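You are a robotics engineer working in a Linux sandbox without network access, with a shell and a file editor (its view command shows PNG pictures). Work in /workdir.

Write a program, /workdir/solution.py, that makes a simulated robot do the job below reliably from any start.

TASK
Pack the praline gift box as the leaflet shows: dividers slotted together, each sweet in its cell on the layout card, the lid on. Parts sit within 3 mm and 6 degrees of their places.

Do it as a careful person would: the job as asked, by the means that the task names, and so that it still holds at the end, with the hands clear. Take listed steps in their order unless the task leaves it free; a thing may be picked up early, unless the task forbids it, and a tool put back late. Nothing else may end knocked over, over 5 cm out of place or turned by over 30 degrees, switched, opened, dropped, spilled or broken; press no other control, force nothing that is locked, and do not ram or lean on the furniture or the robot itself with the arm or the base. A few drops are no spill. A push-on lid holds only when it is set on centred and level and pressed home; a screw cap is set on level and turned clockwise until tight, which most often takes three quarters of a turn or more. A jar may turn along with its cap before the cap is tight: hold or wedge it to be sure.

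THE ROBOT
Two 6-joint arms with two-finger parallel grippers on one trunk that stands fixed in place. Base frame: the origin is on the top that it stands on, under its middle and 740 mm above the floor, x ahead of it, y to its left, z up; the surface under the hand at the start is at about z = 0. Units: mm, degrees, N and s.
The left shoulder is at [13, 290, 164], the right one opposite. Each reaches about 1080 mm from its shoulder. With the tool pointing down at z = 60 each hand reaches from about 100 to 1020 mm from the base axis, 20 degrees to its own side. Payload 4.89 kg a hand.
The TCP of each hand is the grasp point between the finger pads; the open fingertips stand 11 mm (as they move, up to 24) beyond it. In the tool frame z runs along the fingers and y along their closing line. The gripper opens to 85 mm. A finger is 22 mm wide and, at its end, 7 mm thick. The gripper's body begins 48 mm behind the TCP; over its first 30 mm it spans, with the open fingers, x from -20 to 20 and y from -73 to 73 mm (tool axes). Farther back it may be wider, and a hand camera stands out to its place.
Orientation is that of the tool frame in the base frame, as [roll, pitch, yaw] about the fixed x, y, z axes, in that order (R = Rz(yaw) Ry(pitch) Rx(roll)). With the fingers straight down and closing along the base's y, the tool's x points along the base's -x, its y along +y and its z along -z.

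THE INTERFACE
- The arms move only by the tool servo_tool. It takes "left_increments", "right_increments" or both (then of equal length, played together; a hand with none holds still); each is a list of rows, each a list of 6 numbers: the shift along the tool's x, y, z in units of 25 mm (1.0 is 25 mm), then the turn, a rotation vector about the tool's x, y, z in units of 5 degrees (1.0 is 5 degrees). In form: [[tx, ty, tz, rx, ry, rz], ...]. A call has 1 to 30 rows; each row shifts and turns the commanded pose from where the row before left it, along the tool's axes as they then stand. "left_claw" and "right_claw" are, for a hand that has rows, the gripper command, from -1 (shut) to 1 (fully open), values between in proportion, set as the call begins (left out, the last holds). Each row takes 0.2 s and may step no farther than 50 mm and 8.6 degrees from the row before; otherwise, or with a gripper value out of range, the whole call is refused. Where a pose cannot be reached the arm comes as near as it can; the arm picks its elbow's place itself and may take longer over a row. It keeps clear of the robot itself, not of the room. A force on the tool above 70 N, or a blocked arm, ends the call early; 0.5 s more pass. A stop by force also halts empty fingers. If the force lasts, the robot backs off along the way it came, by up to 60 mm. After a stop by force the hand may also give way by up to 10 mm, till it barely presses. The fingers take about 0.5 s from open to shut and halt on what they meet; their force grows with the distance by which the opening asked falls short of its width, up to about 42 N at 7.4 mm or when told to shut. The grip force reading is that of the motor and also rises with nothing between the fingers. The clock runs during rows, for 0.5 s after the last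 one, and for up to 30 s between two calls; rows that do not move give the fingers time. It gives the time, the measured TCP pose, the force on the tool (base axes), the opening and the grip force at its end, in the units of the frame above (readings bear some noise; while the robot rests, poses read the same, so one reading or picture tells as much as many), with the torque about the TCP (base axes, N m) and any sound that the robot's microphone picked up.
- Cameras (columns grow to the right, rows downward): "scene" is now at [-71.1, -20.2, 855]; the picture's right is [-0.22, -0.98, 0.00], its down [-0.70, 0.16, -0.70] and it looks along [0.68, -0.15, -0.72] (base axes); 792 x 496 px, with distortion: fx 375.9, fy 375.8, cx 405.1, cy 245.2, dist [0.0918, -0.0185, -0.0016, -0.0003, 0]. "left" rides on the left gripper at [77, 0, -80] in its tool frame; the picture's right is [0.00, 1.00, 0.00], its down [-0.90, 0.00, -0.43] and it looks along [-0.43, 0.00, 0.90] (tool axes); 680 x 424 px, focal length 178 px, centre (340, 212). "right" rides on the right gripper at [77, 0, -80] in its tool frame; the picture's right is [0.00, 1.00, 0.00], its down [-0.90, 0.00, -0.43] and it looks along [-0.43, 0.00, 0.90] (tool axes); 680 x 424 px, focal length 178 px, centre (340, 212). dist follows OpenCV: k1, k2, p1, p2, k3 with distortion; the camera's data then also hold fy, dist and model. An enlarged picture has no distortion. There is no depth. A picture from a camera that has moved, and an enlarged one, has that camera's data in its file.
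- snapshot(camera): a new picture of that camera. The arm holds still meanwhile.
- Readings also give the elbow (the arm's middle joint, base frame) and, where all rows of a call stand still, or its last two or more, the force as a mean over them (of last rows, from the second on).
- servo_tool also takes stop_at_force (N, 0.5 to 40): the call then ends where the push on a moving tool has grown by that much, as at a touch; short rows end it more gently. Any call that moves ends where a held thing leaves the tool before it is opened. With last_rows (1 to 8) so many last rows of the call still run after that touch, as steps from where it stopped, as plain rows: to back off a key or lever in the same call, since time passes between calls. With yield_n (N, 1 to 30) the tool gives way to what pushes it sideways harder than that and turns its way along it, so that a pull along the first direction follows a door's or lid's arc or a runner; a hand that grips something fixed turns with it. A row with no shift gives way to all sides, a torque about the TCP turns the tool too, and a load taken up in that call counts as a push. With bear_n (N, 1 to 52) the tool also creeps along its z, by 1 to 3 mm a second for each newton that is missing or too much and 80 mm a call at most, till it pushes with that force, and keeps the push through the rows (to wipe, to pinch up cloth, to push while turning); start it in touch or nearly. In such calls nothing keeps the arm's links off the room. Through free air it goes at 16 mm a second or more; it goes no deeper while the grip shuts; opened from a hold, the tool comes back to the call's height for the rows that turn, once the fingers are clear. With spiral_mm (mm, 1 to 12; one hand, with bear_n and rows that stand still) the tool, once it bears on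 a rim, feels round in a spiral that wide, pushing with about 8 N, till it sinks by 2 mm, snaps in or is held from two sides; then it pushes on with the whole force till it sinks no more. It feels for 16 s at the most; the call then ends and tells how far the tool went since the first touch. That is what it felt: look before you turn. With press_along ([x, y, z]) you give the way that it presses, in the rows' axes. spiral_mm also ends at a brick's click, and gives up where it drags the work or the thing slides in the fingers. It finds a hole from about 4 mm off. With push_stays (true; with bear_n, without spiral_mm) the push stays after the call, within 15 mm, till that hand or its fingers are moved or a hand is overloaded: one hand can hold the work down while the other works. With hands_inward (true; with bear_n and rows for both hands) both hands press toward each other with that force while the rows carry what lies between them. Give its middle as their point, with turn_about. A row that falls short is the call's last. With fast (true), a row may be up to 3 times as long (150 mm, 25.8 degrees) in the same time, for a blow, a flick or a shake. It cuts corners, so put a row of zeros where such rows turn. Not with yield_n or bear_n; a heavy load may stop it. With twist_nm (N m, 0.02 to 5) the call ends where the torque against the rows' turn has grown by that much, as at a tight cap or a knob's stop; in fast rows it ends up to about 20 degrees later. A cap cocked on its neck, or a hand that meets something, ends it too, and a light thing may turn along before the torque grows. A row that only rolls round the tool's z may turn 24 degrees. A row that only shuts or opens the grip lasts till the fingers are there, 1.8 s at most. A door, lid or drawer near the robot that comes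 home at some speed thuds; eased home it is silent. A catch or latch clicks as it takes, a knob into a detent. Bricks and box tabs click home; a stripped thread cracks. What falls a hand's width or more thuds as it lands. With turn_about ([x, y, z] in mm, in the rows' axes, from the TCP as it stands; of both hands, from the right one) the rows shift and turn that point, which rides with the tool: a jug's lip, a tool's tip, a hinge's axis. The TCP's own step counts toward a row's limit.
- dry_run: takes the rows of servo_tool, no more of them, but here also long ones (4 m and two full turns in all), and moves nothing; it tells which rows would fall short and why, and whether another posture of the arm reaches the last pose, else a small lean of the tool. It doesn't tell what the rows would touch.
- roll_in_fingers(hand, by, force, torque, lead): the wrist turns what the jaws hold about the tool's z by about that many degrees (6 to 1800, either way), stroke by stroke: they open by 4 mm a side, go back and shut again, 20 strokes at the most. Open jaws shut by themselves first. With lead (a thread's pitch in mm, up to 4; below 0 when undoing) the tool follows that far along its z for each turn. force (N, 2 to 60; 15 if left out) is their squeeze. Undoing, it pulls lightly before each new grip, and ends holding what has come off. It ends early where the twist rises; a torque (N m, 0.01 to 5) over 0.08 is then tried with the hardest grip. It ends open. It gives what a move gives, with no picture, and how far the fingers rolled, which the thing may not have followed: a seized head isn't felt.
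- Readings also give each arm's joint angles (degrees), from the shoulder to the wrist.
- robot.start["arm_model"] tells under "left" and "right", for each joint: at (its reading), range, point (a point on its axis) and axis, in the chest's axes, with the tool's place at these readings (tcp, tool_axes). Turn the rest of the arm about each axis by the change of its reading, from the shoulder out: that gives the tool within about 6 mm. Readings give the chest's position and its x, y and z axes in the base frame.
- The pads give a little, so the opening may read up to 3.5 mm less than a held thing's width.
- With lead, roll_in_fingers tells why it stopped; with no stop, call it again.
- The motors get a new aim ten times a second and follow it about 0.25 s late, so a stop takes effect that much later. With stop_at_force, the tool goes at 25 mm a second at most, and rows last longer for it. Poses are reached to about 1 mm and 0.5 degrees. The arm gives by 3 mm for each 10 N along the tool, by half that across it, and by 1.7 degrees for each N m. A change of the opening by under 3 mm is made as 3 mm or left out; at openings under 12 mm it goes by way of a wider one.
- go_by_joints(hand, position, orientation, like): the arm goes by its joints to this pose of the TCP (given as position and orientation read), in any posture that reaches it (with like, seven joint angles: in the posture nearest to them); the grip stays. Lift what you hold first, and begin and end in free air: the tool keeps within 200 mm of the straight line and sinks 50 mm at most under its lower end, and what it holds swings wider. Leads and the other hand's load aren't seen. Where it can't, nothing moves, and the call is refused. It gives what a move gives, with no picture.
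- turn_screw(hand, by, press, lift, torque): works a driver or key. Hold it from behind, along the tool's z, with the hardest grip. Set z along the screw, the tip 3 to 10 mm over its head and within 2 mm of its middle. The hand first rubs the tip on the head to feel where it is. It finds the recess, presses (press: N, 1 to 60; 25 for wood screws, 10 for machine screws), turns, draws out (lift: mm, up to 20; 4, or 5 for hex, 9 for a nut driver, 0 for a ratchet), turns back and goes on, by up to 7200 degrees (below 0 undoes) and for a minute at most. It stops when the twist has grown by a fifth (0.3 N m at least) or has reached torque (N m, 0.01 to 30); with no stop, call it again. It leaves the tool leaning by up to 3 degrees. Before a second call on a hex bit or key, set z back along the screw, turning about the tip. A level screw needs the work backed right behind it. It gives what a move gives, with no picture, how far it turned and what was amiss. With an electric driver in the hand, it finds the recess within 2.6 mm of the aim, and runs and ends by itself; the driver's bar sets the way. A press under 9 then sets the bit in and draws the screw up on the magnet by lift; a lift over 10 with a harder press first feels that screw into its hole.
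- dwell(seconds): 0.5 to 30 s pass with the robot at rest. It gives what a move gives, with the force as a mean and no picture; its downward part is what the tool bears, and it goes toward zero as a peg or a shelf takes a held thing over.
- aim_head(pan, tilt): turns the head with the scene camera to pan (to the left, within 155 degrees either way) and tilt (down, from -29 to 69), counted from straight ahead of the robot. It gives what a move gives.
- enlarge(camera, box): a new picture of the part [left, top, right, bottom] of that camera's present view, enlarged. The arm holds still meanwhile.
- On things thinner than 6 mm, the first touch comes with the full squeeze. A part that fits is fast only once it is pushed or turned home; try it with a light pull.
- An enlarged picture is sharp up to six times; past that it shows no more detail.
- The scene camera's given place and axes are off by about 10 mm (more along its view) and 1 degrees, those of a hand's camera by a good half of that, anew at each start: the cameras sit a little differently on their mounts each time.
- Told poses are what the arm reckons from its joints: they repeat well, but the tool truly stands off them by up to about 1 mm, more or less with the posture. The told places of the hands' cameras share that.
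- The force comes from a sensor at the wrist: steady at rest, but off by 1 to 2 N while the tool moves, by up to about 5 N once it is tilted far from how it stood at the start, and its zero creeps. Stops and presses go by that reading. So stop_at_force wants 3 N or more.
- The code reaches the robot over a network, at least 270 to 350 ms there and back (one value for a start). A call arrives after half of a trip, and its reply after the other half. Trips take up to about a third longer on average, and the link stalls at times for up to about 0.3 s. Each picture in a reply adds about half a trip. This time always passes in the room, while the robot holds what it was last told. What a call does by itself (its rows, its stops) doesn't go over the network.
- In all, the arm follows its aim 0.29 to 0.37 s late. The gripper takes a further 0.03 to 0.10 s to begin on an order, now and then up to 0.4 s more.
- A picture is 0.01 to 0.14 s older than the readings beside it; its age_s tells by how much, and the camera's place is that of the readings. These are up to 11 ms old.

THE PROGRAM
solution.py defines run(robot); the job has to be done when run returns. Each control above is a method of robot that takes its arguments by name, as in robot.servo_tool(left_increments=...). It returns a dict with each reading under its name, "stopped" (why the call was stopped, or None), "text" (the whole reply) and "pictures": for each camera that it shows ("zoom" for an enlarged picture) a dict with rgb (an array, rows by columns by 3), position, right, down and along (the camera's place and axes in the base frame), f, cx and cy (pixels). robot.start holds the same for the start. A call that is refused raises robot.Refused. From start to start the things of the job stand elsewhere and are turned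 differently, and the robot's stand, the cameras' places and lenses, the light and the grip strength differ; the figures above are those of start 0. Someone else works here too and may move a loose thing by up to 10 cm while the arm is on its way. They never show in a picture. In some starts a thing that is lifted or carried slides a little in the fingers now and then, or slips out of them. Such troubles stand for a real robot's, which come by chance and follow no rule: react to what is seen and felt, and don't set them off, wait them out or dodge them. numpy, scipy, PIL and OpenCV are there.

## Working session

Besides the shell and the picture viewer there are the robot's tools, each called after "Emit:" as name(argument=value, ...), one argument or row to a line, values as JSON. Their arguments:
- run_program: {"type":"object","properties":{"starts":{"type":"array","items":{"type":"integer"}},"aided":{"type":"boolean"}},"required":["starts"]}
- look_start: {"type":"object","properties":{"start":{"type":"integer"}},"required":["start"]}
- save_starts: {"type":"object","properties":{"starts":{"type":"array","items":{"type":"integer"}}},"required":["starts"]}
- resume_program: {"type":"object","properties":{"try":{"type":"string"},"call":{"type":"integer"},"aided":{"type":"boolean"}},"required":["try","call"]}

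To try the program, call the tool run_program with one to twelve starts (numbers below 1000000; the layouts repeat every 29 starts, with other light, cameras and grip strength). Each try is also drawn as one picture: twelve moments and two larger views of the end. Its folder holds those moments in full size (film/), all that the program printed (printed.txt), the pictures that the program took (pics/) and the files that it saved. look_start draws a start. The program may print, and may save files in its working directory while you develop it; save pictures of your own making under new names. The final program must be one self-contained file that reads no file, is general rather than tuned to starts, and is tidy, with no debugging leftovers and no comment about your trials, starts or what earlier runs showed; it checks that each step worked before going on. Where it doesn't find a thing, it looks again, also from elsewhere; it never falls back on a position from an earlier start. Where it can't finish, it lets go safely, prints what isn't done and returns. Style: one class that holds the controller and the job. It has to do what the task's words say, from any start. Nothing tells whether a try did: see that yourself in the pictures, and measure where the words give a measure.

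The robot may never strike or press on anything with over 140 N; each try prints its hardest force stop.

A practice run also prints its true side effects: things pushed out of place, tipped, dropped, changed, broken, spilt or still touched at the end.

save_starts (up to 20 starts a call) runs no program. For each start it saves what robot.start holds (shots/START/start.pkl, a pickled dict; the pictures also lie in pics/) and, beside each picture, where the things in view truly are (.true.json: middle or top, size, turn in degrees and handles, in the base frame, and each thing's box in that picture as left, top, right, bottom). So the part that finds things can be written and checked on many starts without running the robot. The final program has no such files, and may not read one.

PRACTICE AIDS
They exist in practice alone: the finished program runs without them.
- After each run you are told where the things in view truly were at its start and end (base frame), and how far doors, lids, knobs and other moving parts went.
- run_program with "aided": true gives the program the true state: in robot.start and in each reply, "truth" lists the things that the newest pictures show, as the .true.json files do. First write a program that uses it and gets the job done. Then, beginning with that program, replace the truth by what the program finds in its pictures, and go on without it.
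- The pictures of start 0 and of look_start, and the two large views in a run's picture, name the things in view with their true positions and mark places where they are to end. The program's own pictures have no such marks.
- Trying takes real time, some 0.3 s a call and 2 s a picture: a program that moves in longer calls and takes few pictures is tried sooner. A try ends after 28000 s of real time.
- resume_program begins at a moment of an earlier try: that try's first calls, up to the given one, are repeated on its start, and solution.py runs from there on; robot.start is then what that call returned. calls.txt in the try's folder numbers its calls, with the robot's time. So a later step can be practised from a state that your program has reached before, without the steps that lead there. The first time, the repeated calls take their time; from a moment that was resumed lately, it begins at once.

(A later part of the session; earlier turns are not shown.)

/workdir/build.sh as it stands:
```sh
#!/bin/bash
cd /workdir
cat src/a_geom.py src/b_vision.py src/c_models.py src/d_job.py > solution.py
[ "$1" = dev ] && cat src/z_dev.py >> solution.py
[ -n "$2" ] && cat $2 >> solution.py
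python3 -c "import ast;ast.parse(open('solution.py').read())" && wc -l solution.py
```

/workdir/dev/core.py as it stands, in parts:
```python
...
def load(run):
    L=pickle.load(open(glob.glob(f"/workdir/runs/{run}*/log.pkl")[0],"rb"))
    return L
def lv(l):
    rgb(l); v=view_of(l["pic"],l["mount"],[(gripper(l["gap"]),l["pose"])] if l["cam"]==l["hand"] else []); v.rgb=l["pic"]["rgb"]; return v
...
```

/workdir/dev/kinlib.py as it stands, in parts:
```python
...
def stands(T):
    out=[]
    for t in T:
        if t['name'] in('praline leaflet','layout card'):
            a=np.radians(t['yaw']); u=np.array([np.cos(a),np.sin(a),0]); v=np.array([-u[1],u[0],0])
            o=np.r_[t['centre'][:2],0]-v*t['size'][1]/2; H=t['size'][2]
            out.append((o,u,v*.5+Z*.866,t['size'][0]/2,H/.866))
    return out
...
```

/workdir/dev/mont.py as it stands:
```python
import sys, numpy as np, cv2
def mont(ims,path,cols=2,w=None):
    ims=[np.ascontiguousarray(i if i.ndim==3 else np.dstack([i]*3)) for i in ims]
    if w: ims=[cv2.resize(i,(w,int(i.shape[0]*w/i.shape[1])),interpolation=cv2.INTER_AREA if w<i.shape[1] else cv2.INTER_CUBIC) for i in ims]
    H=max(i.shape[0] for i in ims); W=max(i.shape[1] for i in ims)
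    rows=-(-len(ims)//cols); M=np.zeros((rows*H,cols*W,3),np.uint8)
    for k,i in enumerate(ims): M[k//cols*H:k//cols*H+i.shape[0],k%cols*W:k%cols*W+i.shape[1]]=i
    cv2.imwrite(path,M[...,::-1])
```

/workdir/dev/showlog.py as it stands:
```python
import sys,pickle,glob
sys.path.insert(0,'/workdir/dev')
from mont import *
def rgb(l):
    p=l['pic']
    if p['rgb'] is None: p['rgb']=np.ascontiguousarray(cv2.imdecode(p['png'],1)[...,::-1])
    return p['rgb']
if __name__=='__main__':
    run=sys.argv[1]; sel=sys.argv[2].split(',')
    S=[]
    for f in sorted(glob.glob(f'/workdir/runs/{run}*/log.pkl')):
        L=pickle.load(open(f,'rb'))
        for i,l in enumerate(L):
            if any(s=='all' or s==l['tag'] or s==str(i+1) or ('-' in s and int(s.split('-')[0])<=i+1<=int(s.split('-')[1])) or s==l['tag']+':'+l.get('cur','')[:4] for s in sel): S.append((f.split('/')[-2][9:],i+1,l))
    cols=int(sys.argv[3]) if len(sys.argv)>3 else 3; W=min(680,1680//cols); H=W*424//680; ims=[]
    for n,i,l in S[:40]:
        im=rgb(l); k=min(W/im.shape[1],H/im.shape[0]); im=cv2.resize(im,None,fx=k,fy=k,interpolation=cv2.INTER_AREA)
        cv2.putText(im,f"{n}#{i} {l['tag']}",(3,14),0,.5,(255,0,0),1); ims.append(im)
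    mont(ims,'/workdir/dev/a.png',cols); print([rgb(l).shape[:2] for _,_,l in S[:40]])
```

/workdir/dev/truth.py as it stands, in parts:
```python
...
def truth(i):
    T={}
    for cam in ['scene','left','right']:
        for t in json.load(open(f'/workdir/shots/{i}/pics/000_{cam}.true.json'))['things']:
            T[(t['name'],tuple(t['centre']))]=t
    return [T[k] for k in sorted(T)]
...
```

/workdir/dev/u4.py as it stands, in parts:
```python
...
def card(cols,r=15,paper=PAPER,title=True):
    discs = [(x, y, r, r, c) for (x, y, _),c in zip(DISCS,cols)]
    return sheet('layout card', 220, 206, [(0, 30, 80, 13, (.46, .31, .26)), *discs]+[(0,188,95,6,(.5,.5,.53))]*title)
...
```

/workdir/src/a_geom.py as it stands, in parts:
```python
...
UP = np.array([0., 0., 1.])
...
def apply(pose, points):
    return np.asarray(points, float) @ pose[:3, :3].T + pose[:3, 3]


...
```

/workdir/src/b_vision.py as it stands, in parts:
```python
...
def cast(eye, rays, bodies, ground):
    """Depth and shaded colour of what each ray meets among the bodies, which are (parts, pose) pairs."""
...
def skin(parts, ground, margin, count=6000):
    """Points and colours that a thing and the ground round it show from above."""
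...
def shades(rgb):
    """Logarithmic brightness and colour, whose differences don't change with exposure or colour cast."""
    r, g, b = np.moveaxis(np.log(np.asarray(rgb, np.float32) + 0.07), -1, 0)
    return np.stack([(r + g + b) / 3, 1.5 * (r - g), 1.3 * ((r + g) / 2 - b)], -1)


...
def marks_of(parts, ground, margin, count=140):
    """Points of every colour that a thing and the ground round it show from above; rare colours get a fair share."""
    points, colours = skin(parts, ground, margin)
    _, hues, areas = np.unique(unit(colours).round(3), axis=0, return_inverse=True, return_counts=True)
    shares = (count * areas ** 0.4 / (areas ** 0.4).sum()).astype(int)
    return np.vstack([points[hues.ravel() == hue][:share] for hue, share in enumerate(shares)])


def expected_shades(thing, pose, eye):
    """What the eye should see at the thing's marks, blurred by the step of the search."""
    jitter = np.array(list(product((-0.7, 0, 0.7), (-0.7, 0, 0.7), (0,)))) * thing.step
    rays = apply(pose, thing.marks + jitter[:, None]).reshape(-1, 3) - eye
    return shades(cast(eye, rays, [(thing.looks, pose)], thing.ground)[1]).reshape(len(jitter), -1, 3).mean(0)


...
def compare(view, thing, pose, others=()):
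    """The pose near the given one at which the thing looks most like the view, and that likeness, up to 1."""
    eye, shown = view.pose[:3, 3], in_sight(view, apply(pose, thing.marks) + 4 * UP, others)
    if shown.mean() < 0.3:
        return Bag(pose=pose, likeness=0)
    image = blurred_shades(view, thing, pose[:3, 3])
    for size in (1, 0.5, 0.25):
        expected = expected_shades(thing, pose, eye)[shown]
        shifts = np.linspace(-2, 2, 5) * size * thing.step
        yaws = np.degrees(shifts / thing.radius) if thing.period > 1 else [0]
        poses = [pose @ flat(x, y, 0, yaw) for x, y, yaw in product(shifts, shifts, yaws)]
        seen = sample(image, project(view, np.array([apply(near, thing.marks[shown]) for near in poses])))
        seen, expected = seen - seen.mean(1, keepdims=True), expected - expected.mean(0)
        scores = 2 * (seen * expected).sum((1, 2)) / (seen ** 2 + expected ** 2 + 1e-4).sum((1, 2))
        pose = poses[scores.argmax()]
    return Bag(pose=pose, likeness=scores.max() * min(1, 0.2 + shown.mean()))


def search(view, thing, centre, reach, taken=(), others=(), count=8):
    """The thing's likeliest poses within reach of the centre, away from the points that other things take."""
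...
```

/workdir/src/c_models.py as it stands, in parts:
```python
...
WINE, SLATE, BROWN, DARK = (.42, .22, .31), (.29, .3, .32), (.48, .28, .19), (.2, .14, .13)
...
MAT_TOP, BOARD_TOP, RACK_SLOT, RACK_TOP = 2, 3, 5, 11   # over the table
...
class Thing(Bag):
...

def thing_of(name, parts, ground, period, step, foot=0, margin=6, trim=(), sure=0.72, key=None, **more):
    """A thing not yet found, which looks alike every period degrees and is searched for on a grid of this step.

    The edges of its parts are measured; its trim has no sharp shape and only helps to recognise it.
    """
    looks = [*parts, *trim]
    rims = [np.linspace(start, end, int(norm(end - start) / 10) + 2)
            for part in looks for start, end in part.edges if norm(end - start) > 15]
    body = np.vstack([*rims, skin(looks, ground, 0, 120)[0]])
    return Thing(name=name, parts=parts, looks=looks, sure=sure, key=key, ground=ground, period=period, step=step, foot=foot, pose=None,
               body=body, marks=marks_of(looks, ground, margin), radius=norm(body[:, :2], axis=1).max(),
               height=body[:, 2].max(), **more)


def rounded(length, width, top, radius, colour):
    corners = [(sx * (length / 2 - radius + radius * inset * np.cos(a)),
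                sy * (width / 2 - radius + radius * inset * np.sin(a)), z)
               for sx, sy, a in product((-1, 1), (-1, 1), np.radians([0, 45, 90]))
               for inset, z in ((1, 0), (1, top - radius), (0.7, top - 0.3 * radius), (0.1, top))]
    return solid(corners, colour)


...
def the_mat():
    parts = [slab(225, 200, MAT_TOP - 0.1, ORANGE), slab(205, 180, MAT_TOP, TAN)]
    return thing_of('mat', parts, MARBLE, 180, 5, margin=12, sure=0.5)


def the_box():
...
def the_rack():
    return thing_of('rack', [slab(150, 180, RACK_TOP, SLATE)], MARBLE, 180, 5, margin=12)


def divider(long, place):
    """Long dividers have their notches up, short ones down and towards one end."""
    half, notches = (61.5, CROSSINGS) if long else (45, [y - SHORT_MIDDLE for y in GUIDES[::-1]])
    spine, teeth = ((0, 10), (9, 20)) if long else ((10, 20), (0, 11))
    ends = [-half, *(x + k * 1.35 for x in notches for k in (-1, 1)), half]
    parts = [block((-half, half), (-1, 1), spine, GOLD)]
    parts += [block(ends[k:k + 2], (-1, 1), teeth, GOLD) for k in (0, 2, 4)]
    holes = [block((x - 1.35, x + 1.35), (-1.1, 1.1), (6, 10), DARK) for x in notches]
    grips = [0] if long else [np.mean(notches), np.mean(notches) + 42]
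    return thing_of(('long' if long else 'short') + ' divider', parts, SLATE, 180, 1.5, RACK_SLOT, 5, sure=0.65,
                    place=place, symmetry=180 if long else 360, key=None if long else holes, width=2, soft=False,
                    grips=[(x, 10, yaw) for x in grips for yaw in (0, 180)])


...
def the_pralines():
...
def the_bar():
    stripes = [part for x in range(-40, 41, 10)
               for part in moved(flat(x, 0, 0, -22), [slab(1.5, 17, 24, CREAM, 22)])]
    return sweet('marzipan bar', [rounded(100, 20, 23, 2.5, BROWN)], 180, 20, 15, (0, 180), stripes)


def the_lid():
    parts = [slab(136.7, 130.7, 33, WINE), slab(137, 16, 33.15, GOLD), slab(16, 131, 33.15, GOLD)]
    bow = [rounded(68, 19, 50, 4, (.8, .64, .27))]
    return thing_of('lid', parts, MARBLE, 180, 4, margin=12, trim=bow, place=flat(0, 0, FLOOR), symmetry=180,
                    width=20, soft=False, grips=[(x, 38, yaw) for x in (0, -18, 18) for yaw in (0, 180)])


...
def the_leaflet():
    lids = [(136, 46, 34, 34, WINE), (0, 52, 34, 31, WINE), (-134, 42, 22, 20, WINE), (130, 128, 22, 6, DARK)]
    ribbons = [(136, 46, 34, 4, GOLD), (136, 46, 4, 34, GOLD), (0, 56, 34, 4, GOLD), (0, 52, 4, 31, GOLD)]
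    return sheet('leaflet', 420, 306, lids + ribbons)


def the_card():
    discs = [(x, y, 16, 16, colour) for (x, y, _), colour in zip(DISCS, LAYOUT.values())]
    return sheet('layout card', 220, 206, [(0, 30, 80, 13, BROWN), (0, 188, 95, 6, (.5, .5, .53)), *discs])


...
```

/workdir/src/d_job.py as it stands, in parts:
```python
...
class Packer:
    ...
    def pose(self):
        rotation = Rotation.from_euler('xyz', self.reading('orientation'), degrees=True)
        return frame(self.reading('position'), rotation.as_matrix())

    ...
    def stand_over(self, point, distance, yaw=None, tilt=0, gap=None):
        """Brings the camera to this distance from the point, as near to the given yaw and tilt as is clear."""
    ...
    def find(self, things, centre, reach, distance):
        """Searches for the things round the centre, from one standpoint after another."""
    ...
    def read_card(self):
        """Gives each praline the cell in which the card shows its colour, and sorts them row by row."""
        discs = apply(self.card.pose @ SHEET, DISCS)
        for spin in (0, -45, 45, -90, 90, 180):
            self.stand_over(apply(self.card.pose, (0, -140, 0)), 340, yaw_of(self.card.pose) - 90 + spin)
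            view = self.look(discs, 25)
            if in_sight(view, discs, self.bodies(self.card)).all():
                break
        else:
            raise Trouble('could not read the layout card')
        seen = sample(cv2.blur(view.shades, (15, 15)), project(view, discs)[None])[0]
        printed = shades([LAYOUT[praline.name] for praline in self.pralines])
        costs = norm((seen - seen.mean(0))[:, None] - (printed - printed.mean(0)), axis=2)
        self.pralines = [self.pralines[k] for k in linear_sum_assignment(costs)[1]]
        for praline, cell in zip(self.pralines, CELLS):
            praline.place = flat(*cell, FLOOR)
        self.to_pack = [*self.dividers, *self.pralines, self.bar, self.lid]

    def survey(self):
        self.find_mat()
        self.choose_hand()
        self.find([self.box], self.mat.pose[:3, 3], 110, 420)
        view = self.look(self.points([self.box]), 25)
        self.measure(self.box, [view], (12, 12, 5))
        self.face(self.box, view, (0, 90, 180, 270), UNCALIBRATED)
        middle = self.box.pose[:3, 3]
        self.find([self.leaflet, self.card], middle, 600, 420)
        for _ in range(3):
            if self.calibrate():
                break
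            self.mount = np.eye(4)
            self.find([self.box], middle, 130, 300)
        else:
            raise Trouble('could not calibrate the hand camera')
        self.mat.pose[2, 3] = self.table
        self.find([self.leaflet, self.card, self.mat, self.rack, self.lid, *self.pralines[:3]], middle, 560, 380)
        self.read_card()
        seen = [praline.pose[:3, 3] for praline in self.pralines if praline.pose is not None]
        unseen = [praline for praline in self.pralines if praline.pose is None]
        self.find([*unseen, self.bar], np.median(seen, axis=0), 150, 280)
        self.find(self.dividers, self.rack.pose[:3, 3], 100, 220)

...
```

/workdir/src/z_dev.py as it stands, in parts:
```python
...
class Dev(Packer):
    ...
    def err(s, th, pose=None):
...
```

```bash
cd /workdir && cut -c1-150 runs/022*/trace.txt | head -70; python3 dev/showlog.py 022 14-37 4
```

```text
[10 #4] spot box 0.65 err [ 9.1  7.   0.  -6.9]; 0.65 err [ 7.8  9.3  0.  91.6]
[11 #5]   recog box 0.69 err [4.2 6.5 0.  0.3]
[12 #6] measure box 1 True 0.54 moved [ 1.  -1.1  0.  -0.4] err [ 5.2  5.3  0.  -0.1]
[12 #6] face box [0.82 0.   0.42 0.02] err [ 5.2  5.3  0.  -0.1]
[14 #7] spot leaflet 0.66 err [ 7.1 14.2  0.  -1.7]; 0.60 err [  0.4  46.    0.  175.1]
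[15 #8]   recog leaflet 0.68 err [ 4.2 14.6  0.  -4.9]
[15 #8] spot layout card 0.93 err [-8.1  6.7  0.   0.9]; 0.92 err [-10.    7.9   0.    0.9]
[16 #9]   recog layout card 0.94 err [-9.6  6.7  0.   0.9]
[28 #15] face box [0.6  0.09 0.36 0.11] err [ 5.2  5.3  0.  -0.1]
[28 #15] measure box 6 True 0.78 moved [ 0.  0. -0. -0.] err [ 0.5  0.7 -0.4 -0.5]
[28 #15] mount [-3.12 -4.85  6.57  0.67  0.56  0.86] table -0.38
[30 #16] spot leaflet 0.72 err [-3.4  0.9 -0.4 -1. ]; 0.57 err [ -3.3  33.8  -0.4 173.7]
[31 #17]   recog leaflet 0.72 err [-3.4  0.9 -0.4 -0.7]
[31 #17] spot layout card 0.93 err [-5.   2.2 -0.4  0.3]; 0.91 err [-10.6   3.1  -0.4  -1.3]
[32 #18]   recog layout card 0.94 err [-5.   2.2 -0.4 -0.2]
[32 #18] spot mat 0.82 ; 0.52 
[33 #19]   recog mat 0.86 
[33 #19] spot rack 0.84 ; 0.80 
[34 #20]   recog rack 0.85 
[34 #20] spot lid 0.53 err [ -0.7  -2.   -0.4 -87.2]; 0.44 err [11.5 37.6 -0.4 46.6]
[35 #21]   recog lid 0.52 err [-0.7  2.  -0.4  0.2]
[35 #21] spot raspberry praline 0.88 err [-3.8 -0.7 -0.4  0. ]; 0.81 err [-11.3  -1.8  -0.4   0. ]
[36 #22]   recog raspberry praline 0.86 err [-5.3 -1.2 -0.4  0. ]
[36 #22] spot pistachio praline 0.84 err [-3.2  0.7 -0.4 -0. ]; 0.84 err [-3.2  0.7 -0.4 -0. ]
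[37 #23]   recog pistachio praline 0.79 err [-6.3  1.  -0.4 -0. ]
[37 #23] spot blueberry praline 0.85 err [ 0.2  0.4 -0.4 -1.3]; 0.78 err [-4.3  1.1 -0.4 -3. ]
[38 #24]   recog blueberry praline 0.92 err [ 1.2  0.3 -0.4 -1.3]
[40 #25] spot lid 0.88 err [ 2.8  1.  -0.4  1.5]; 0.82 err [  9.8  -0.6  -0.4 -85.5]
[41 #26]   recog lid 0.91 err [ 2.8  1.  -0.4  0.9]
[48 #29] spot dark praline 0.83 err [ 1.2  0.4 -0.4  0. ]; 0.82 err [ 0.7  1.4 -0.4  0. ]
[49 #30]   recog dark praline 0.85 err [ 1.2  0.4 -0.4  0. ]
[49 #30] spot white praline 0.83 err [  0.2   0.3  -0.4 -13.2]; 0.47 err [ 79.9 -44.4  -0.4 -30. ]
[50 #31]   recog white praline 0.85 err [  0.8   0.7  -0.4 -11.3]
[50 #31] spot foiled praline 0.80 err [ 1.8 -0.1 -0.4  0. ]; 0.79 err [10.7  1.7 -0.4  0. ]
[51 #32]   recog foiled praline 0.85 err [ 2.4 -0.4 -0.4  0. ]
[51 #32] spot marzipan bar 0.71 err [ 1.   1.2 -0.4  1. ]; 0.64 err [11.4  1.9 -0.4 -0.1]
[52 #33]   recog marzipan bar 0.72 err [ 1.   1.2 -0.4  0.4]
[55 #34] spot long divider 0.65 err [102.5 -38.9  -0.4  89.3]; 0.64 err [102.5  -8.9  -0.4  89. ]
[56 #35]   recog long divider 0.69 err [103.9 -36.8  -0.4 -89.6]
[56 #35] spot long divider 0.40 err [ 0.5  2.4 -0.4  0. ]; 0.38 err [-2.5  2.7 -0.4  0. ]
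[56 #35] spot short divider 0.39 err [ 5.7 -1.5 -0.4  0.5]; 0.39 err [ 1.2 -1.6 -0.4  0. ]
[56 #35] spot short divider 0.39 err [ 5.7 -1.5 -0.4  0.5]; 0.39 err [ 1.2 -1.6 -0.4  0. ]
[58 #36] spot long divider 0.42 err [-0.3  2.4 -0.4  0. ]; 0.41 err [ 0.1  2.3 -0.4  0. ]
[58 #36] spot short divider 0.42 err [ 2.7 -1.9 -0.4  0. ]; 0.42 err [ 3.4 -1.9 -0.4  0. ]
[58 #36] spot short divider 0.42 err [ 2.7 -1.9 -0.4  0. ]; 0.42 err [ 3.4 -1.9 -0.4  0. ]
[60 #37] spot long divider 0.59 err [ 206.5 -109.9   -0.4   -0.4]; 0.58 err [ 197.1 -109.9   -0.4   -0. ]
[61 #38]   recog long divider 0.62 err [ 205.  -109.1   -0.4   -0. ]
[62 #39]   recog long divider 0.61 err [ 196.4 -109.8   -0.4    1. ]
[62 #39] spot short divider 0.58 err [206.4 -20.9  -0.4  -1. ]; 0.42 err [ 8.1 90.8 -0.4  0. ]
[63 #40]   recog short divider 0.59 err [214.7 -19.2  -0.4  -4.3]
[63 #40] spot short divider 0.58 err [206.4 -20.9  -0.4  -1. ]; 0.42 err [ 8.1 90.8 -0.4  0. ]
[64 #41]   recog short divider 0.59 err [214.7 -19.2  -0.4  -4.3]
[67 #42] spot long divider 0.36 err [ 1.4  2.5 -0.4  0. ]; 0.35 err [-9.1  1.  -0.4  0. ]
[67 #42] spot short divider 0.36 err [-19.2  46.9  -0.4   0. ]; 0.36 err [-19.2  46.9  -0.4   0. ]
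[67 #42] spot short divider 0.36 err [-19.2  46.9  -0.4   0. ]; 0.36 err [-19.2  46.9  -0.4   0. ]
[69 #43] spot long divider 0.59 err [ 203.4 -109.7   -0.4    0. ]; 0.58 err [ 195.9 -109.7   -0.4    0. ]
[70 #44]   recog long divider 0.61 err [ 207.8 -110.    -0.4    0.3]
[71 #45]   recog long divider 0.60 err [ 195.1 -110.    -0.4    0.7]
[71 #45] spot short divider 0.57 err [206.4 -21.3  -0.4  -1. ]; 0.41 err [ 4.  -1.7 -0.4  0. ]
[72 #46]   recog short divider 0.60 err [216.2 -19.2  -0.4  -4.8]
[72 #46] spot short divider 0.57 err [206.4 -21.3  -0.4  -1. ]; 0.41 err [ 4.  -1.7 -0.4  0. ]
[73 #47]   recog short divider 0.59 err [214.7 -19.2  -0.4  -4.8]
[75 #48] spot long divider 0.36 err [ 2.2  2.5 -0.4  0. ]; 0.33 err [-10.6   1.   -0.4   0. ]
[75 #48] spot short divider 0.37 err [ 0.7  0.2 -0.4  0. ]; 0.34 err [ 4.  46.5 -0.4  0. ]
[75 #48] spot short divider 0.37 err [ 0.7  0.2 -0.4  0. ]; 0.34 err [ 4.  46.5 -0.4  0. ]
[77 #49] spot long divider 0.29 err [-11.3 -85.1  -0.4  -0.7]; 0.26 err [-70.5 -34.9  -0.4 -89.7]
[77 #49] spot short divider 0.43 err [ 2.5  2.8 -0.4 -0.5]; 0.41 err [ 2.1  2.7 -0.4 -0.5]
[77 #49] spot short divider 0.43 err [ 2.5  2.8 -0.4 -0.5]; 0.41 err [ 2.1  2.7 -0.4 -0.5]
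[79 #50] spot long divider 0.40 err [ 3.3 -1.6 -0.4 -0. ]; 0.39 err [-0.1 -1.2 -0.4 -0. ]
[79 #50] spot short divider 0.42 err [ 7.4 86.3 -0.4  0. ]; 0.41 err [17.1 86.3 -0.4  0. ]
[(424, 680), (424, 680), (424, 680), (424, 680), (424, 680), (424, 680), (424, 680), (424, 680), (424, 680), (424, 680), (424, 680), (424, 680), (424, 680), (424, 680), (424, 680), (424, 680), (424, 680), (424, 680), (424, 680), (424, 680), (424, 680), (424, 680), (424, 680), (424, 680)]
```

View /workdir/dev/a.png

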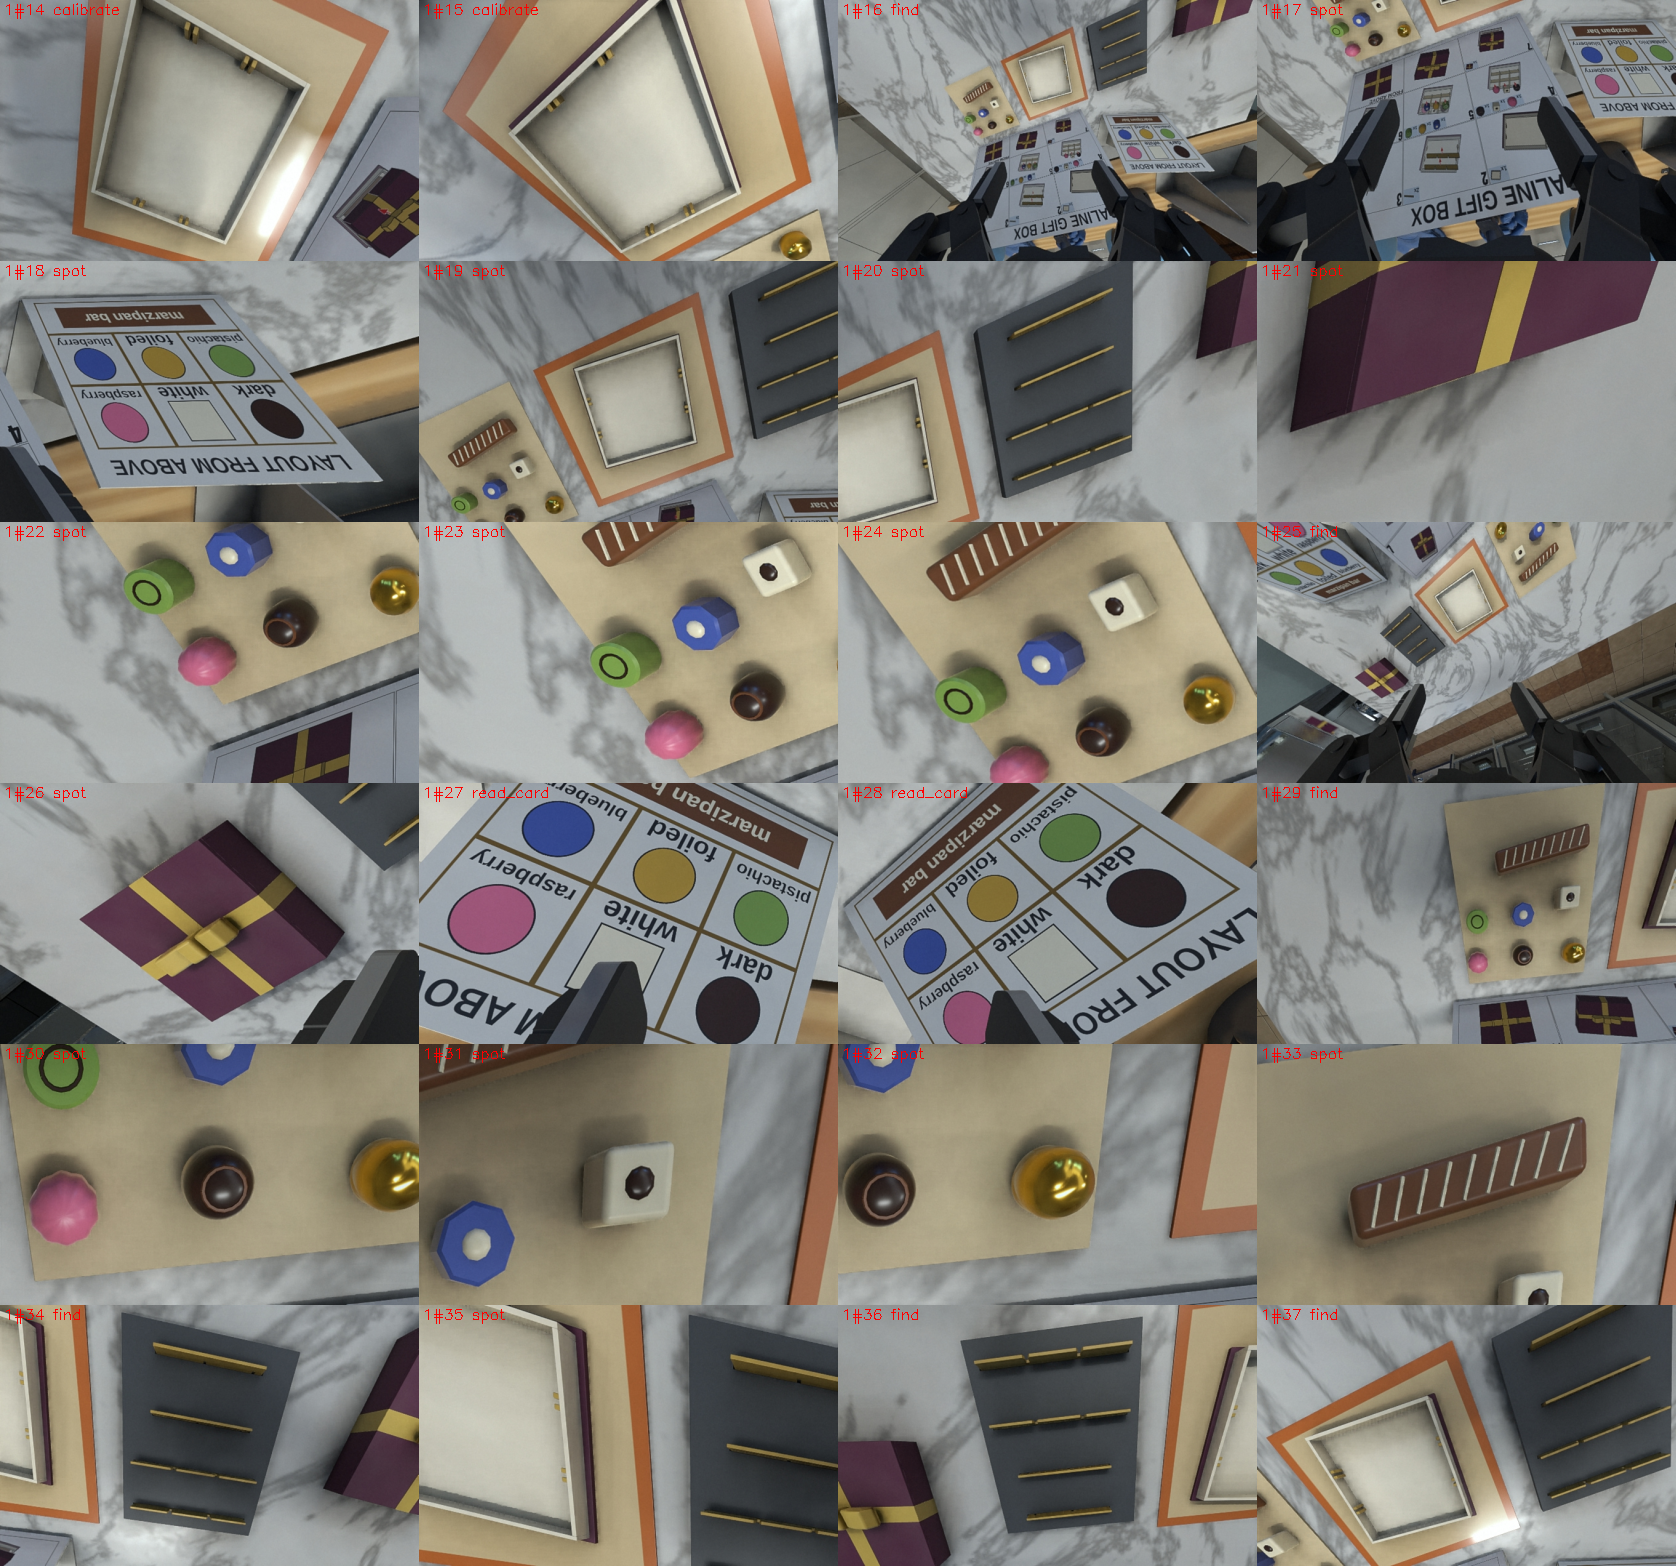

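```bash
cd /workdir && cat > dev/ed.py <<'EOF'
V='/workdir/src/b_vision.py'; J='/workdir/src/d_job.py'; D='/workdir/src/z_dev.py'; G='/workdir/src/a_geom.py'; M='/workdir/src/c_models.py'
def sub(f,a,b):
    s=open(f).read(); assert s.count(a)==1,(f,a,s.count(a)); open(f,'w').write(s.replace(a,b))
def between(f,a,b,new):
    s=open(f).read(); assert s.count(a)==1,(a,s.count(a)); i=s.index(a); j=s.index(b,i+1); open(f,'w').write(s[:i]+new+s[j:])
EOF
cd dev && python3 - <<'EOF'
from ed import *
sub(V,'def expected_shades(thing, pose, eye):','def expected_shades(thing, pose, eye, others=()):')
sub(V,"return shades(cast(eye, rays, [(thing.looks, pose)], thing.ground)[1]).reshape(len(jitter), -1, 3).mean(0)",
"colours = cast(eye, rays, [(thing.looks, pose), *others], thing.ground)[1]\n    return shades(colours).reshape(len(jitter), -1, 3).mean(0)")
sub(V,"apply(pose, thing.marks) + 4 * UP, others)","apply(pose, thing.marks) + 8 * UP, others)")
sub(V,"expected = expected_shades(thing, pose, eye)[shown]","expected = expected_shades(thing, pose, eye, others)[shown]")
sub(J,"for spin in (0, -45, 45, -90, 90, 180):\n            self.stand_over(apply(self.card.pose, (0, -140, 0)), 340,","for spin in (-90, 90, -45, 45, 0):\n            self.stand_over(apply(self.card.pose, (0, -140, 0)), 340,")
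EOF
cat > u6.py <<'EOF'
from core import *
import time
L=load('022'); T=truth(1)
K={k.name:k for k in [the_mat(),the_box(),the_rack(),the_lid(),the_leaflet(),the_card(),the_bar(),*the_pralines()]}
for i in (34,36,37,42,43):
    l=L[i-1]; v=lv(l); P={n:p for n,p in l['poses'] if n in K}
    others=[(K[n].looks,p) for n,p in P.items()]
    for k in (divider(1,None),divider(0,None)):
        t0=time.time(); f=search(v,k,P['rack'][:3,3]+5*UP,100,(),others)
        print(i,k.name,round(time.time()-t0,1),[(round(float(g.likeness),2),err(k,g.pose,T)[[0,1,5]].round()) for g in f[:5]])
EOF
python3 u6.py
```

```text
34 long divider 0.8 [(0.84, array([0., 0., 0.])), (0.84, array([-1.,  1.,  0.])), (0.81, array([3., 1., 0.])), (0.77, array([-9.,  1., -0.])), (0.32, array([102., -42., -89.]))]
34 short divider 0.7 [(0.92, array([1., 0., 0.])), (0.92, array([-1.,  0.,  0.])), (0.9, array([ 3.,  0., -0.])), (0.89, array([0., 0., 0.])), (0.84, array([ 5., 44.,  0.]))]
36 long divider 0.8 [(0.83, array([1., 1., 0.])), (0.82, array([-1.,  1.,  0.])), (0.8, array([3., 1., 0.])), (0.27, array([102.,  -6., -89.])), (0.27, array([102.,  -4., -89.]))]
36 short divider 0.7 [(0.94, array([ 1.,  1., -0.])), (0.93, array([-1.,  1.,  0.])), (0.9, array([0., 1., 0.])), (0.89, array([ 5.,  1., -1.])), (0.89, array([-1.,  1.,  0.]))]
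37 long divider 0.8 [(0.87, array([-16., -43.,  -0.])), (0.84, array([-15., -43.,   0.])), (0.84, array([0., 1., 0.])), (0.81, array([3., 1., 0.])), (0.78, array([ -8., -43.,  -0.]))]
37 short divider 0.7 [(0.9, array([-1.,  1.,  0.])), (0.9, array([0., 1., 0.])), (0.86, array([-4.,  1.,  0.])), (0.83, array([15., 45.,  0.])), (0.82, array([-12.,   1.,   0.]))]
42 long divider 0.8 [(0.87, array([0., 0., 0.])), (0.86, array([-1.,  1.,  0.])), (0.86, array([3., 1., 0.])), (0.84, array([11.,  1.,  0.])), (0.77, array([-10.,   1.,  -0.]))]
42 short divider 0.7 [(0.93, array([ 1.,  1., -0.])), (0.93, array([ 1.,  0., -0.])), (0.85, array([-14.,  45.,   0.])), (0.85, array([ 5., 45.,  0.])), (0.84, array([13., 45., -0.]))]
43 long divider 0.8 [(0.8, array([ 1.,  1., -0.])), (0.76, array([-12., -43.,   0.])), (0.75, array([-15., -43.,  -0.])), (0.75, array([-10., -43.,  -0.])), (0.67, array([  2., -43.,  -0.]))]
43 short divider 0.7 [(0.93, array([0., 1., 0.])), (0.91, array([0., 1., 0.])), (0.9, array([2., 1., 0.])), (0.89, array([-3.,  1.,  0.])), (0.78, array([-10.,   1.,   0.]))]
```

```bash
cd /workdir/dev && python3 - <<'EOF'
from ed import *
between(M,'def thing_of(','def rounded(','''def thing_of(name, parts, ground, period, step, foot=0, margin=6, trim=(), marks=(), sure=0.72, key=None, **more):
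    """A thing not yet found, which looks alike every period degrees and is searched for on a grid of this step.

    The edges of its parts are measured; its trim has no sharp shape and only helps to recognise it.
    Its key parts tell which way round it stands.
    """
    looks = [*parts, *trim]
    rims = [np.linspace(start, end, int(norm(end - start) / 10) + 2)
            for part in looks for start, end in part.edges if norm(end - start) > 15]
    body = np.vstack([*rims, skin(looks, ground, 0, 120)[0]])
    return Thing(name=name, parts=parts, looks=looks, key=key, ground=ground, period=period, step=step, foot=foot,
                 marks=np.vstack([marks_of(looks, ground, margin), *marks]), sure=sure, pose=None,
                 body=body, radius=norm(body[:, :2], axis=1).max(), height=body[:, 2].max(), **more)


''')
sub(M,'''    return thing_of(('long' if long else 'short') + ' divider', parts, SLATE, 180, 1.5, RACK_SLOT, 5, sure=0.65,
''','''    tips = [(side * x, 0, 19) for side in (-1, 1) for x in half + np.linspace(-14, 14, 40)]
    return thing_of(('long' if long else 'short') + ' divider', parts, SLATE, 180, 1.5, RACK_SLOT, 5, (), tips, 0.65,
''')
EOF
python3 u6.py
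```

```text
34 long divider 1.1 [(0.76, array([0., 1., 0.])), (0.74, array([-1.,  0.,  0.])), (0.67, array([3., 1., 0.])), (0.54, array([-16., -44.,   0.])), (0.52, array([101.,   7.,  86.]))]
34 short divider 1.0 [(0.92, array([ 0.,  0., -0.])), (0.89, array([ 2.,  1., -1.])), (0.87, array([0., 1., 0.])), (0.86, array([-2.,  1.,  0.])), (0.85, array([2., 1., 0.]))]
36 long divider 1.1 [(0.76, array([0., 1., 0.])), (0.68, array([3., 1., 0.])), (0.53, array([-17., -43.,  -0.])), (0.38, array([103.,  -5.,  86.])), (0.37, array([103.,   4.,  86.]))]
36 short divider 1.0 [(0.93, array([ 0.,  1., -0.])), (0.91, array([ 2.,  1., -0.])), (0.89, array([0., 1., 0.])), (0.88, array([-1.,  1.,  0.])), (0.87, array([-2.,  1., -0.]))]
37 long divider 1.1 [(0.84, array([0., 1., 0.])), (0.81, array([-16., -43.,   0.])), (0.8, array([-16., -43.,  -0.])), (0.78, array([ 0.,  1., -0.])), (0.71, array([3., 1., 0.]))]
37 short divider 0.9 [(0.86, array([-1.,  1.,  0.])), (0.84, array([-3.,  1.,  0.])), (0.82, array([2., 1., 0.])), (0.65, array([16., 45., -1.])), (0.64, array([16., 89., -2.]))]
42 long divider 1.0 [(0.84, array([0., 1., 0.])), (0.84, array([ 3.,  1., -0.])), (0.77, array([-1.,  0.,  0.])), (0.74, array([ 17., -87.,  -0.])), (0.74, array([11.,  1., -1.]))]
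42 short divider 0.9 [(0.91, array([0., 1., 0.])), (0.86, array([-3.,  1., -0.])), (0.86, array([ 1.,  1., -1.])), (0.83, array([ 1.,  1., -1.])), (0.75, array([-5.,  1., -1.]))]
43 long divider 1.0 [(0.8, array([ 0.,  1., -0.])), (0.77, array([0., 1., 0.])), (0.62, array([-16., -87.,   0.])), (0.56, array([-16., -43.,   0.])), (0.4, array([ 14., -43.,   0.]))]
43 short divider 0.9 [(0.92, array([0., 1., 0.])), (0.89, array([-1.,  1.,  0.])), (0.88, array([0., 1., 0.])), (0.86, array([3., 1., 0.])), (0.85, array([2., 1., 0.]))]
```

```bash
cd /workdir/dev && python3 - <<'EOF'
from ed import *
sub(J,"self.find(self.dividers, self.rack.pose[:3, 3], 100, 220)","self.find(self.dividers[::-1], self.rack.pose[:3, 3], 90, 240)")
EOF
cd .. && ./build.sh dev
```

```text
1195 solution.py
```

Emit:
run_program(
  starts=[1],
  aided=true,
)

```text
start 1: the program ran to its end; ended at 411 s after 181 calls; force stops 0; side effects: none; picture: runs/023_start1/film.png
truly, at the start (base frame, mm): gift box middle [761.0, -202.0, 11.0], turned 85.0 degrees; long divider middle [728.0, -415.0, 15.0], turned 90.0 degrees; short divider middle [816.0, -415.0, 15.0], turned 90.0 degrees; long divider middle [684.0, -415.0, 15.0], turned 90.0 degrees; short divider middle [772.0, -415.0, 15.0], turned 90.0 degrees; dark praline middle [686.0, 36.0, 16.0], turned 90.0 degrees; white praline middle [748.0, -18.0, 15.0], turned 90.0 degrees; raspberry praline middle [682.0, 98.0, 16.0], turned 89.0 degrees; pistachio praline middle [733.0, 92.0, 15.0], turned 105.0 degrees; foiled praline middle [681.0, -33.0, 16.0], turned 72.0 degrees; blueberry praline middle [735.0, 37.0, 15.0], turned 93.0 degrees; marzipan bar middle [796.0, 15.0, 15.0], turned 98.0 degrees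; ribboned lid middle [790.0, -634.0, 26.0], turned 85.0 degrees; layout card middle [482.0, -425.0, 89.0], turned 70.0 degrees; praline leaflet middle [530.0, -67.0, 133.0], turned 91.0 degrees
truly, at the end (base frame, mm): gift box middle [760.0, -201.0, 11.0], turned 85.0 degrees; long divider middle [785.0, -203.0, 16.0], turned 85.0 degrees; short divider middle [816.0, -415.0, 15.0], turned 90.0 degrees; long divider middle [742.0, -200.0, 16.0], turned 85.0 degrees; short divider middle [772.0, -415.0, 15.0], turned 90.0 degrees; dark praline middle [686.0, 36.0, 16.0], turned 90.0 degrees; white praline middle [748.0, -18.0, 15.0], turned 90.0 degrees; raspberry praline middle [682.0, 98.0, 16.0], turned 89.0 degrees; pistachio praline middle [733.0, 92.0, 15.0], turned 105.0 degrees; foiled praline middle [681.0, -33.0, 16.0], turned 72.0 degrees; blueberry praline middle [735.0, 37.0, 15.0], turned 93.0 degrees; marzipan bar middle [796.0, 15.0, 15.0], turned 98.0 degrees; ribboned lid middle [790.0, -634.0, 26.0], turned 85.0 degrees; praline leaflet middle [530.0, -67.0, 133.0], turned 91.0 degrees; layout card middle [482.0, -425.0, 89.0], turned 70.0 degrees
Trying again: stopped in row 2 (right hand): the held thing left the tool; the commanded pose is now the measured one.
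Trying again: the long divider has moved.
Trying again: the long divider has moved.
Trying again: the long divider has moved.
Trying again: the fingers met something over the long divider.
Gave up: the long divider would not go into its place. Not packed: long divider, short divider, short divider, dark praline, white praline, raspberry praline, pistachio praline, foiled praline, blueberry praline, marzipan bar, lid.
calls 181 pics 81 cpu 87 wall 430
```

```bash
cd /workdir && cut -c1-170 runs/023*/trace.txt | sed -n '/=====/,$p'
```

```text
[63 #41] ===== long divider
[65 #42]   recog long divider 0.64 err [ 1.1  0.9 -1.1  0.3]
[67 #43] spot long divider 0.72 err [ 1.1  0.6 -1.1  0.4]; 0.72 err [ 1.1  0.6 -1.1  0.3]
[68 #44]   recog long divider 0.68 err [ 0.7  0.6 -1.1  0.3]
[70 #45]   recog long divider 0.65 err [ 1.1  0.9 -1.1  0.3]
[70 #45] measure long divider 1 True 0.54 moved [-1.1  0.1  0.  -0.3] err [ 0.   1.  -1.1  0.1]
[70 #45] grip long divider [ 0.  0. 34.] lean 0 room 49
[72 #46] measure long divider 2 True 0.54 moved [ 0.4 -0.   2.2  0. ] err [0.4 1.  1.1 0.1]
[74 #46] lower 16.7 -> 16.9 [-0.5, 0.0, 0.5]
[75 #46] gap 0 -> 1.9 27.7
[77 #46] STOP stopped in row 2 (right hand): the held thing left the tool; the commanded pose is now the measured one
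[77 #46] LET GO <run_path>.Trouble: stopped in row 2 (right hand): the held thing left the tool; the commanded pose is now the measured one
[78 #46] gap 10.0 -> 10.0 0.0
[81 #47]   recog long divider 0.66 err [-0.3  0.5 -1.1  0.4]
[81 #47] measure long divider 1 True 0.83 moved [ 0.6  0.1  0.  -0.3] err [ 0.3  0.7 -1.1  0. ]
[81 #47] grip long divider [ 0.  0. 34.] lean 0 room 49
[83 #48] measure long divider 2 True 0.62 moved [ 0.   0.2 -0.2 -0.1] err [ 0.3  0.8 -1.3 -0.1]
[85 #48] lower 15.8 -> 15.6 [-0.6, -0.2, 0.3]
[86 #48] gap 0 -> 1.9 28.6
[90 #49] measure box 1 True 0.88 moved [-0.1  0.   0.   0. ] err [ 0.4  0.7 -1.1 -0.4]
[91 #50] inhand long divider 1.9 27.9 err [ 0.2 -0.3 -0.1 -0.3]
[93 #50] lower 25.8 -> 22.3 [-0.8, -0.4, 0.6]
[94 #50] gap 15 -> 14.8 0.1
[97 #51] measure long divider 1 True 0.50 moved [-0.1  0.6  0.   0.7] err [ 0.2  0.2 -1.1  0.2]
[97 #51] IN PLACE long divider True [-0.1  0.6  0.   0.7]
[97 #51] ===== long divider
[99 #52]   recog long divider 0.67 err [-0.8  0.7 -1.1  0.4]
[99 #52] measure long divider 1 True 0.65 moved [ 0.8 -0.   0.  -0.3] err [ 0.1  0.7 -1.1  0.1]
[99 #52] grip long divider [ 0.  0. 34.] lean 0 room 49
[101 #53] measure long divider 2 True 0.66 moved [ 0.1  0.1  0.1 -0. ] err [ 0.1  0.8 -1.   0. ]
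[103 #53] lower 16.1 -> 16.4 [-1.0, -0.3, -0.1]
[104 #53] gap 0 -> 1.9 28.1
[108 #54] measure box 1 True 0.95 moved [0.2 0.6 0.  0.1] err [ 0.8  0.3 -1.1 -0.3]
[109 #55] inhand long divider 1.9 27.6 err [ 0.6  0.5 -1.2  0.4]
[113 #55] lower 25.2 -> 23.0 [-0.9, -0.5, 0.5]
[114 #55] gap 15 -> 14.8 0.1
[117 #56] measure long divider 1 False 0.44 moved [ 1.  -1.4  0.   1.2] err [ 0.4 -0.1 -1.1  0.9]
[120 #57] spot long divider 0.69 err [ 97.7  16.7  -2.1 -87.8]; 0.64 err [-99.2  10.7  -2.1 -84. ]
[121 #58]   recog long divider 0.74 err [100.4 -16.6  -2.1 -84.6]
[124 #59]   recog long divider 0.78 err [100.7  23.   -2.1 -85.3]
[124 #59] measure long divider 1 False 0.01 moved [-9.2 -8.3  0.  -0.7] err [109.7  14.5  -2.1 -86. ]
[127 #60] spot long divider 0.80 err [101.9  17.8  -2.1 -86. ]; 0.78 err [102.  -17.8  -2.1 -86.4]
[128 #61]   recog long divider 0.77 err [102.7  17.2  -2.1 -86.7]
[131 #62]   recog long divider 0.58 err [ 96.7  14.3  -2.1 -89.8]
[133 #63] spot long divider 0.82 err [102.1  16.4  -2.1 -86. ]; 0.81 err [102.2 -19.3  -2.1 -86.4]
[134 #64]   recog long divider 0.78 err [102.9  15.7  -2.1 -87.1]
[136 #65]   recog long divider 0.72 err [102.3  14.2  -2.1 -86.7]
[136 #65] measure long divider 1 True 0.47 moved [-9.  -0.1  0.   1.9] err [101.7  23.2  -2.1 -84.9]
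[136 #65] grip long divider [ 0.  0. 34.] lean 0 room 49
[138 #66] measure long divider 2 False 0.00 moved [  7.9  -0.2 -24.9  -0. ] err [102.2  15.3 -27.  -84.9]
[138 #66] LET GO <run_path>.Trouble: the long divider has moved
[139 #66] gap 29.9 -> 30.0 0.1
[142 #67]   recog long divider 0.71 err [102.8  19.5  -2.1 -85.7]
[142 #67] measure long divider 1 True 0.47 moved [-9.  -0.8  0.   0.8] err [102.  -14.7  -2.1 -84.9]
[142 #67] grip long divider [ 0.  0. 34.] lean 0 room 49
[144 #68] measure long divider 2 False 0.43 moved [ 5.8 -0.  -5.3 -0. ] err [101.8  22.6  -7.3 -84.9]
[144 #68] LET GO <run_path>.Trouble: the long divider has moved
[145 #68] gap 29.9 -> 30.0 0.1
[148 #69]   recog long divider 0.70 err [102.7 -14.   -2.1 -85.7]
[148 #69] measure long divider 1 True 0.47 moved [-0.  -0.6  0.   0.8] err [102.1 -14.   -2.1 -84.9]
[148 #69] grip long divider [ 0.  0. 34.] lean 0 room 49
[150 #70] measure long divider 2 False 0.43 moved [  7.6  -0.2 -25.8  -0. ] err [101.9  21.5 -27.8 -84.9]
[150 #70] LET GO <run_path>.Trouble: the long divider has moved
[151 #70] gap 29.9 -> 30.0 0.0
[154 #71]   recog long divider 0.71 err [103.3 -19.2  -2.1 -85.7]
[154 #71] measure long divider 1 False 0.44 moved [ 9.  -0.7  0.   0.8] err [102.6  14.9  -2.1 -84.9]
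[156 #72] spot long divider 0.82 err [102.4  17.1  -2.1 -85.3]; 0.80 err [102.3 -15.5  -2.1 -86.4]
[157 #73]   recog long divider 0.74 err [103.3  16.5  -2.1 -86.7]
[160 #74]   recog long divider 0.64 err [102.6  16.5  -2.1 -87.8]
[163 #75] spot long divider 0.82 err [102.6  15.7  -2.1 -85.7]; 0.79 err [101.9  23.2  -2.1 -86. ]
[164 #76]   recog long divider 0.72 err [103.3  16.5  -2.1 -87.1]
[167 #77]   recog long divider 0.73 err [102.5  17.2  -2.1 -87.1]
[167 #77] measure long divider 1 False 0.29 moved [0.4 0.  0.  2.2] err [102.5  16.8  -2.1 -84.9]
[169 #78] spot long divider 0.79 err [101.8  16.4  -2.1 -85. ]; 0.78 err [101.3  22.4  -2.1 -85.3]
[170 #79]   recog long divider 0.80 err [102.6  15.7  -2.1 -86.7]
[172 #80]   recog long divider 0.69 err [103.4  15.   -2.1 -85.7]
[172 #80] measure long divider 1 True 0.47 moved [-9.  -1.1  0.   0.8] err [102.5 -19.1  -2.1 -84.9]
[172 #80] grip long divider [ 0.  0. 34.] lean 0 room 49
[174 #81] measure long divider 2 True 0.45 moved [  8.2  -0.1 -16.2  -0. ] err [102.3  15.8 -18.3 -84.9]
[179 #81] lower 15.8 -> 11.3 [-1.1, -0.3, 0.1]
[179 #81] LET GO <run_path>.Trouble: the fingers met something over the long divider
[180 #81] gap 29.9 -> 30.0 0.0
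```

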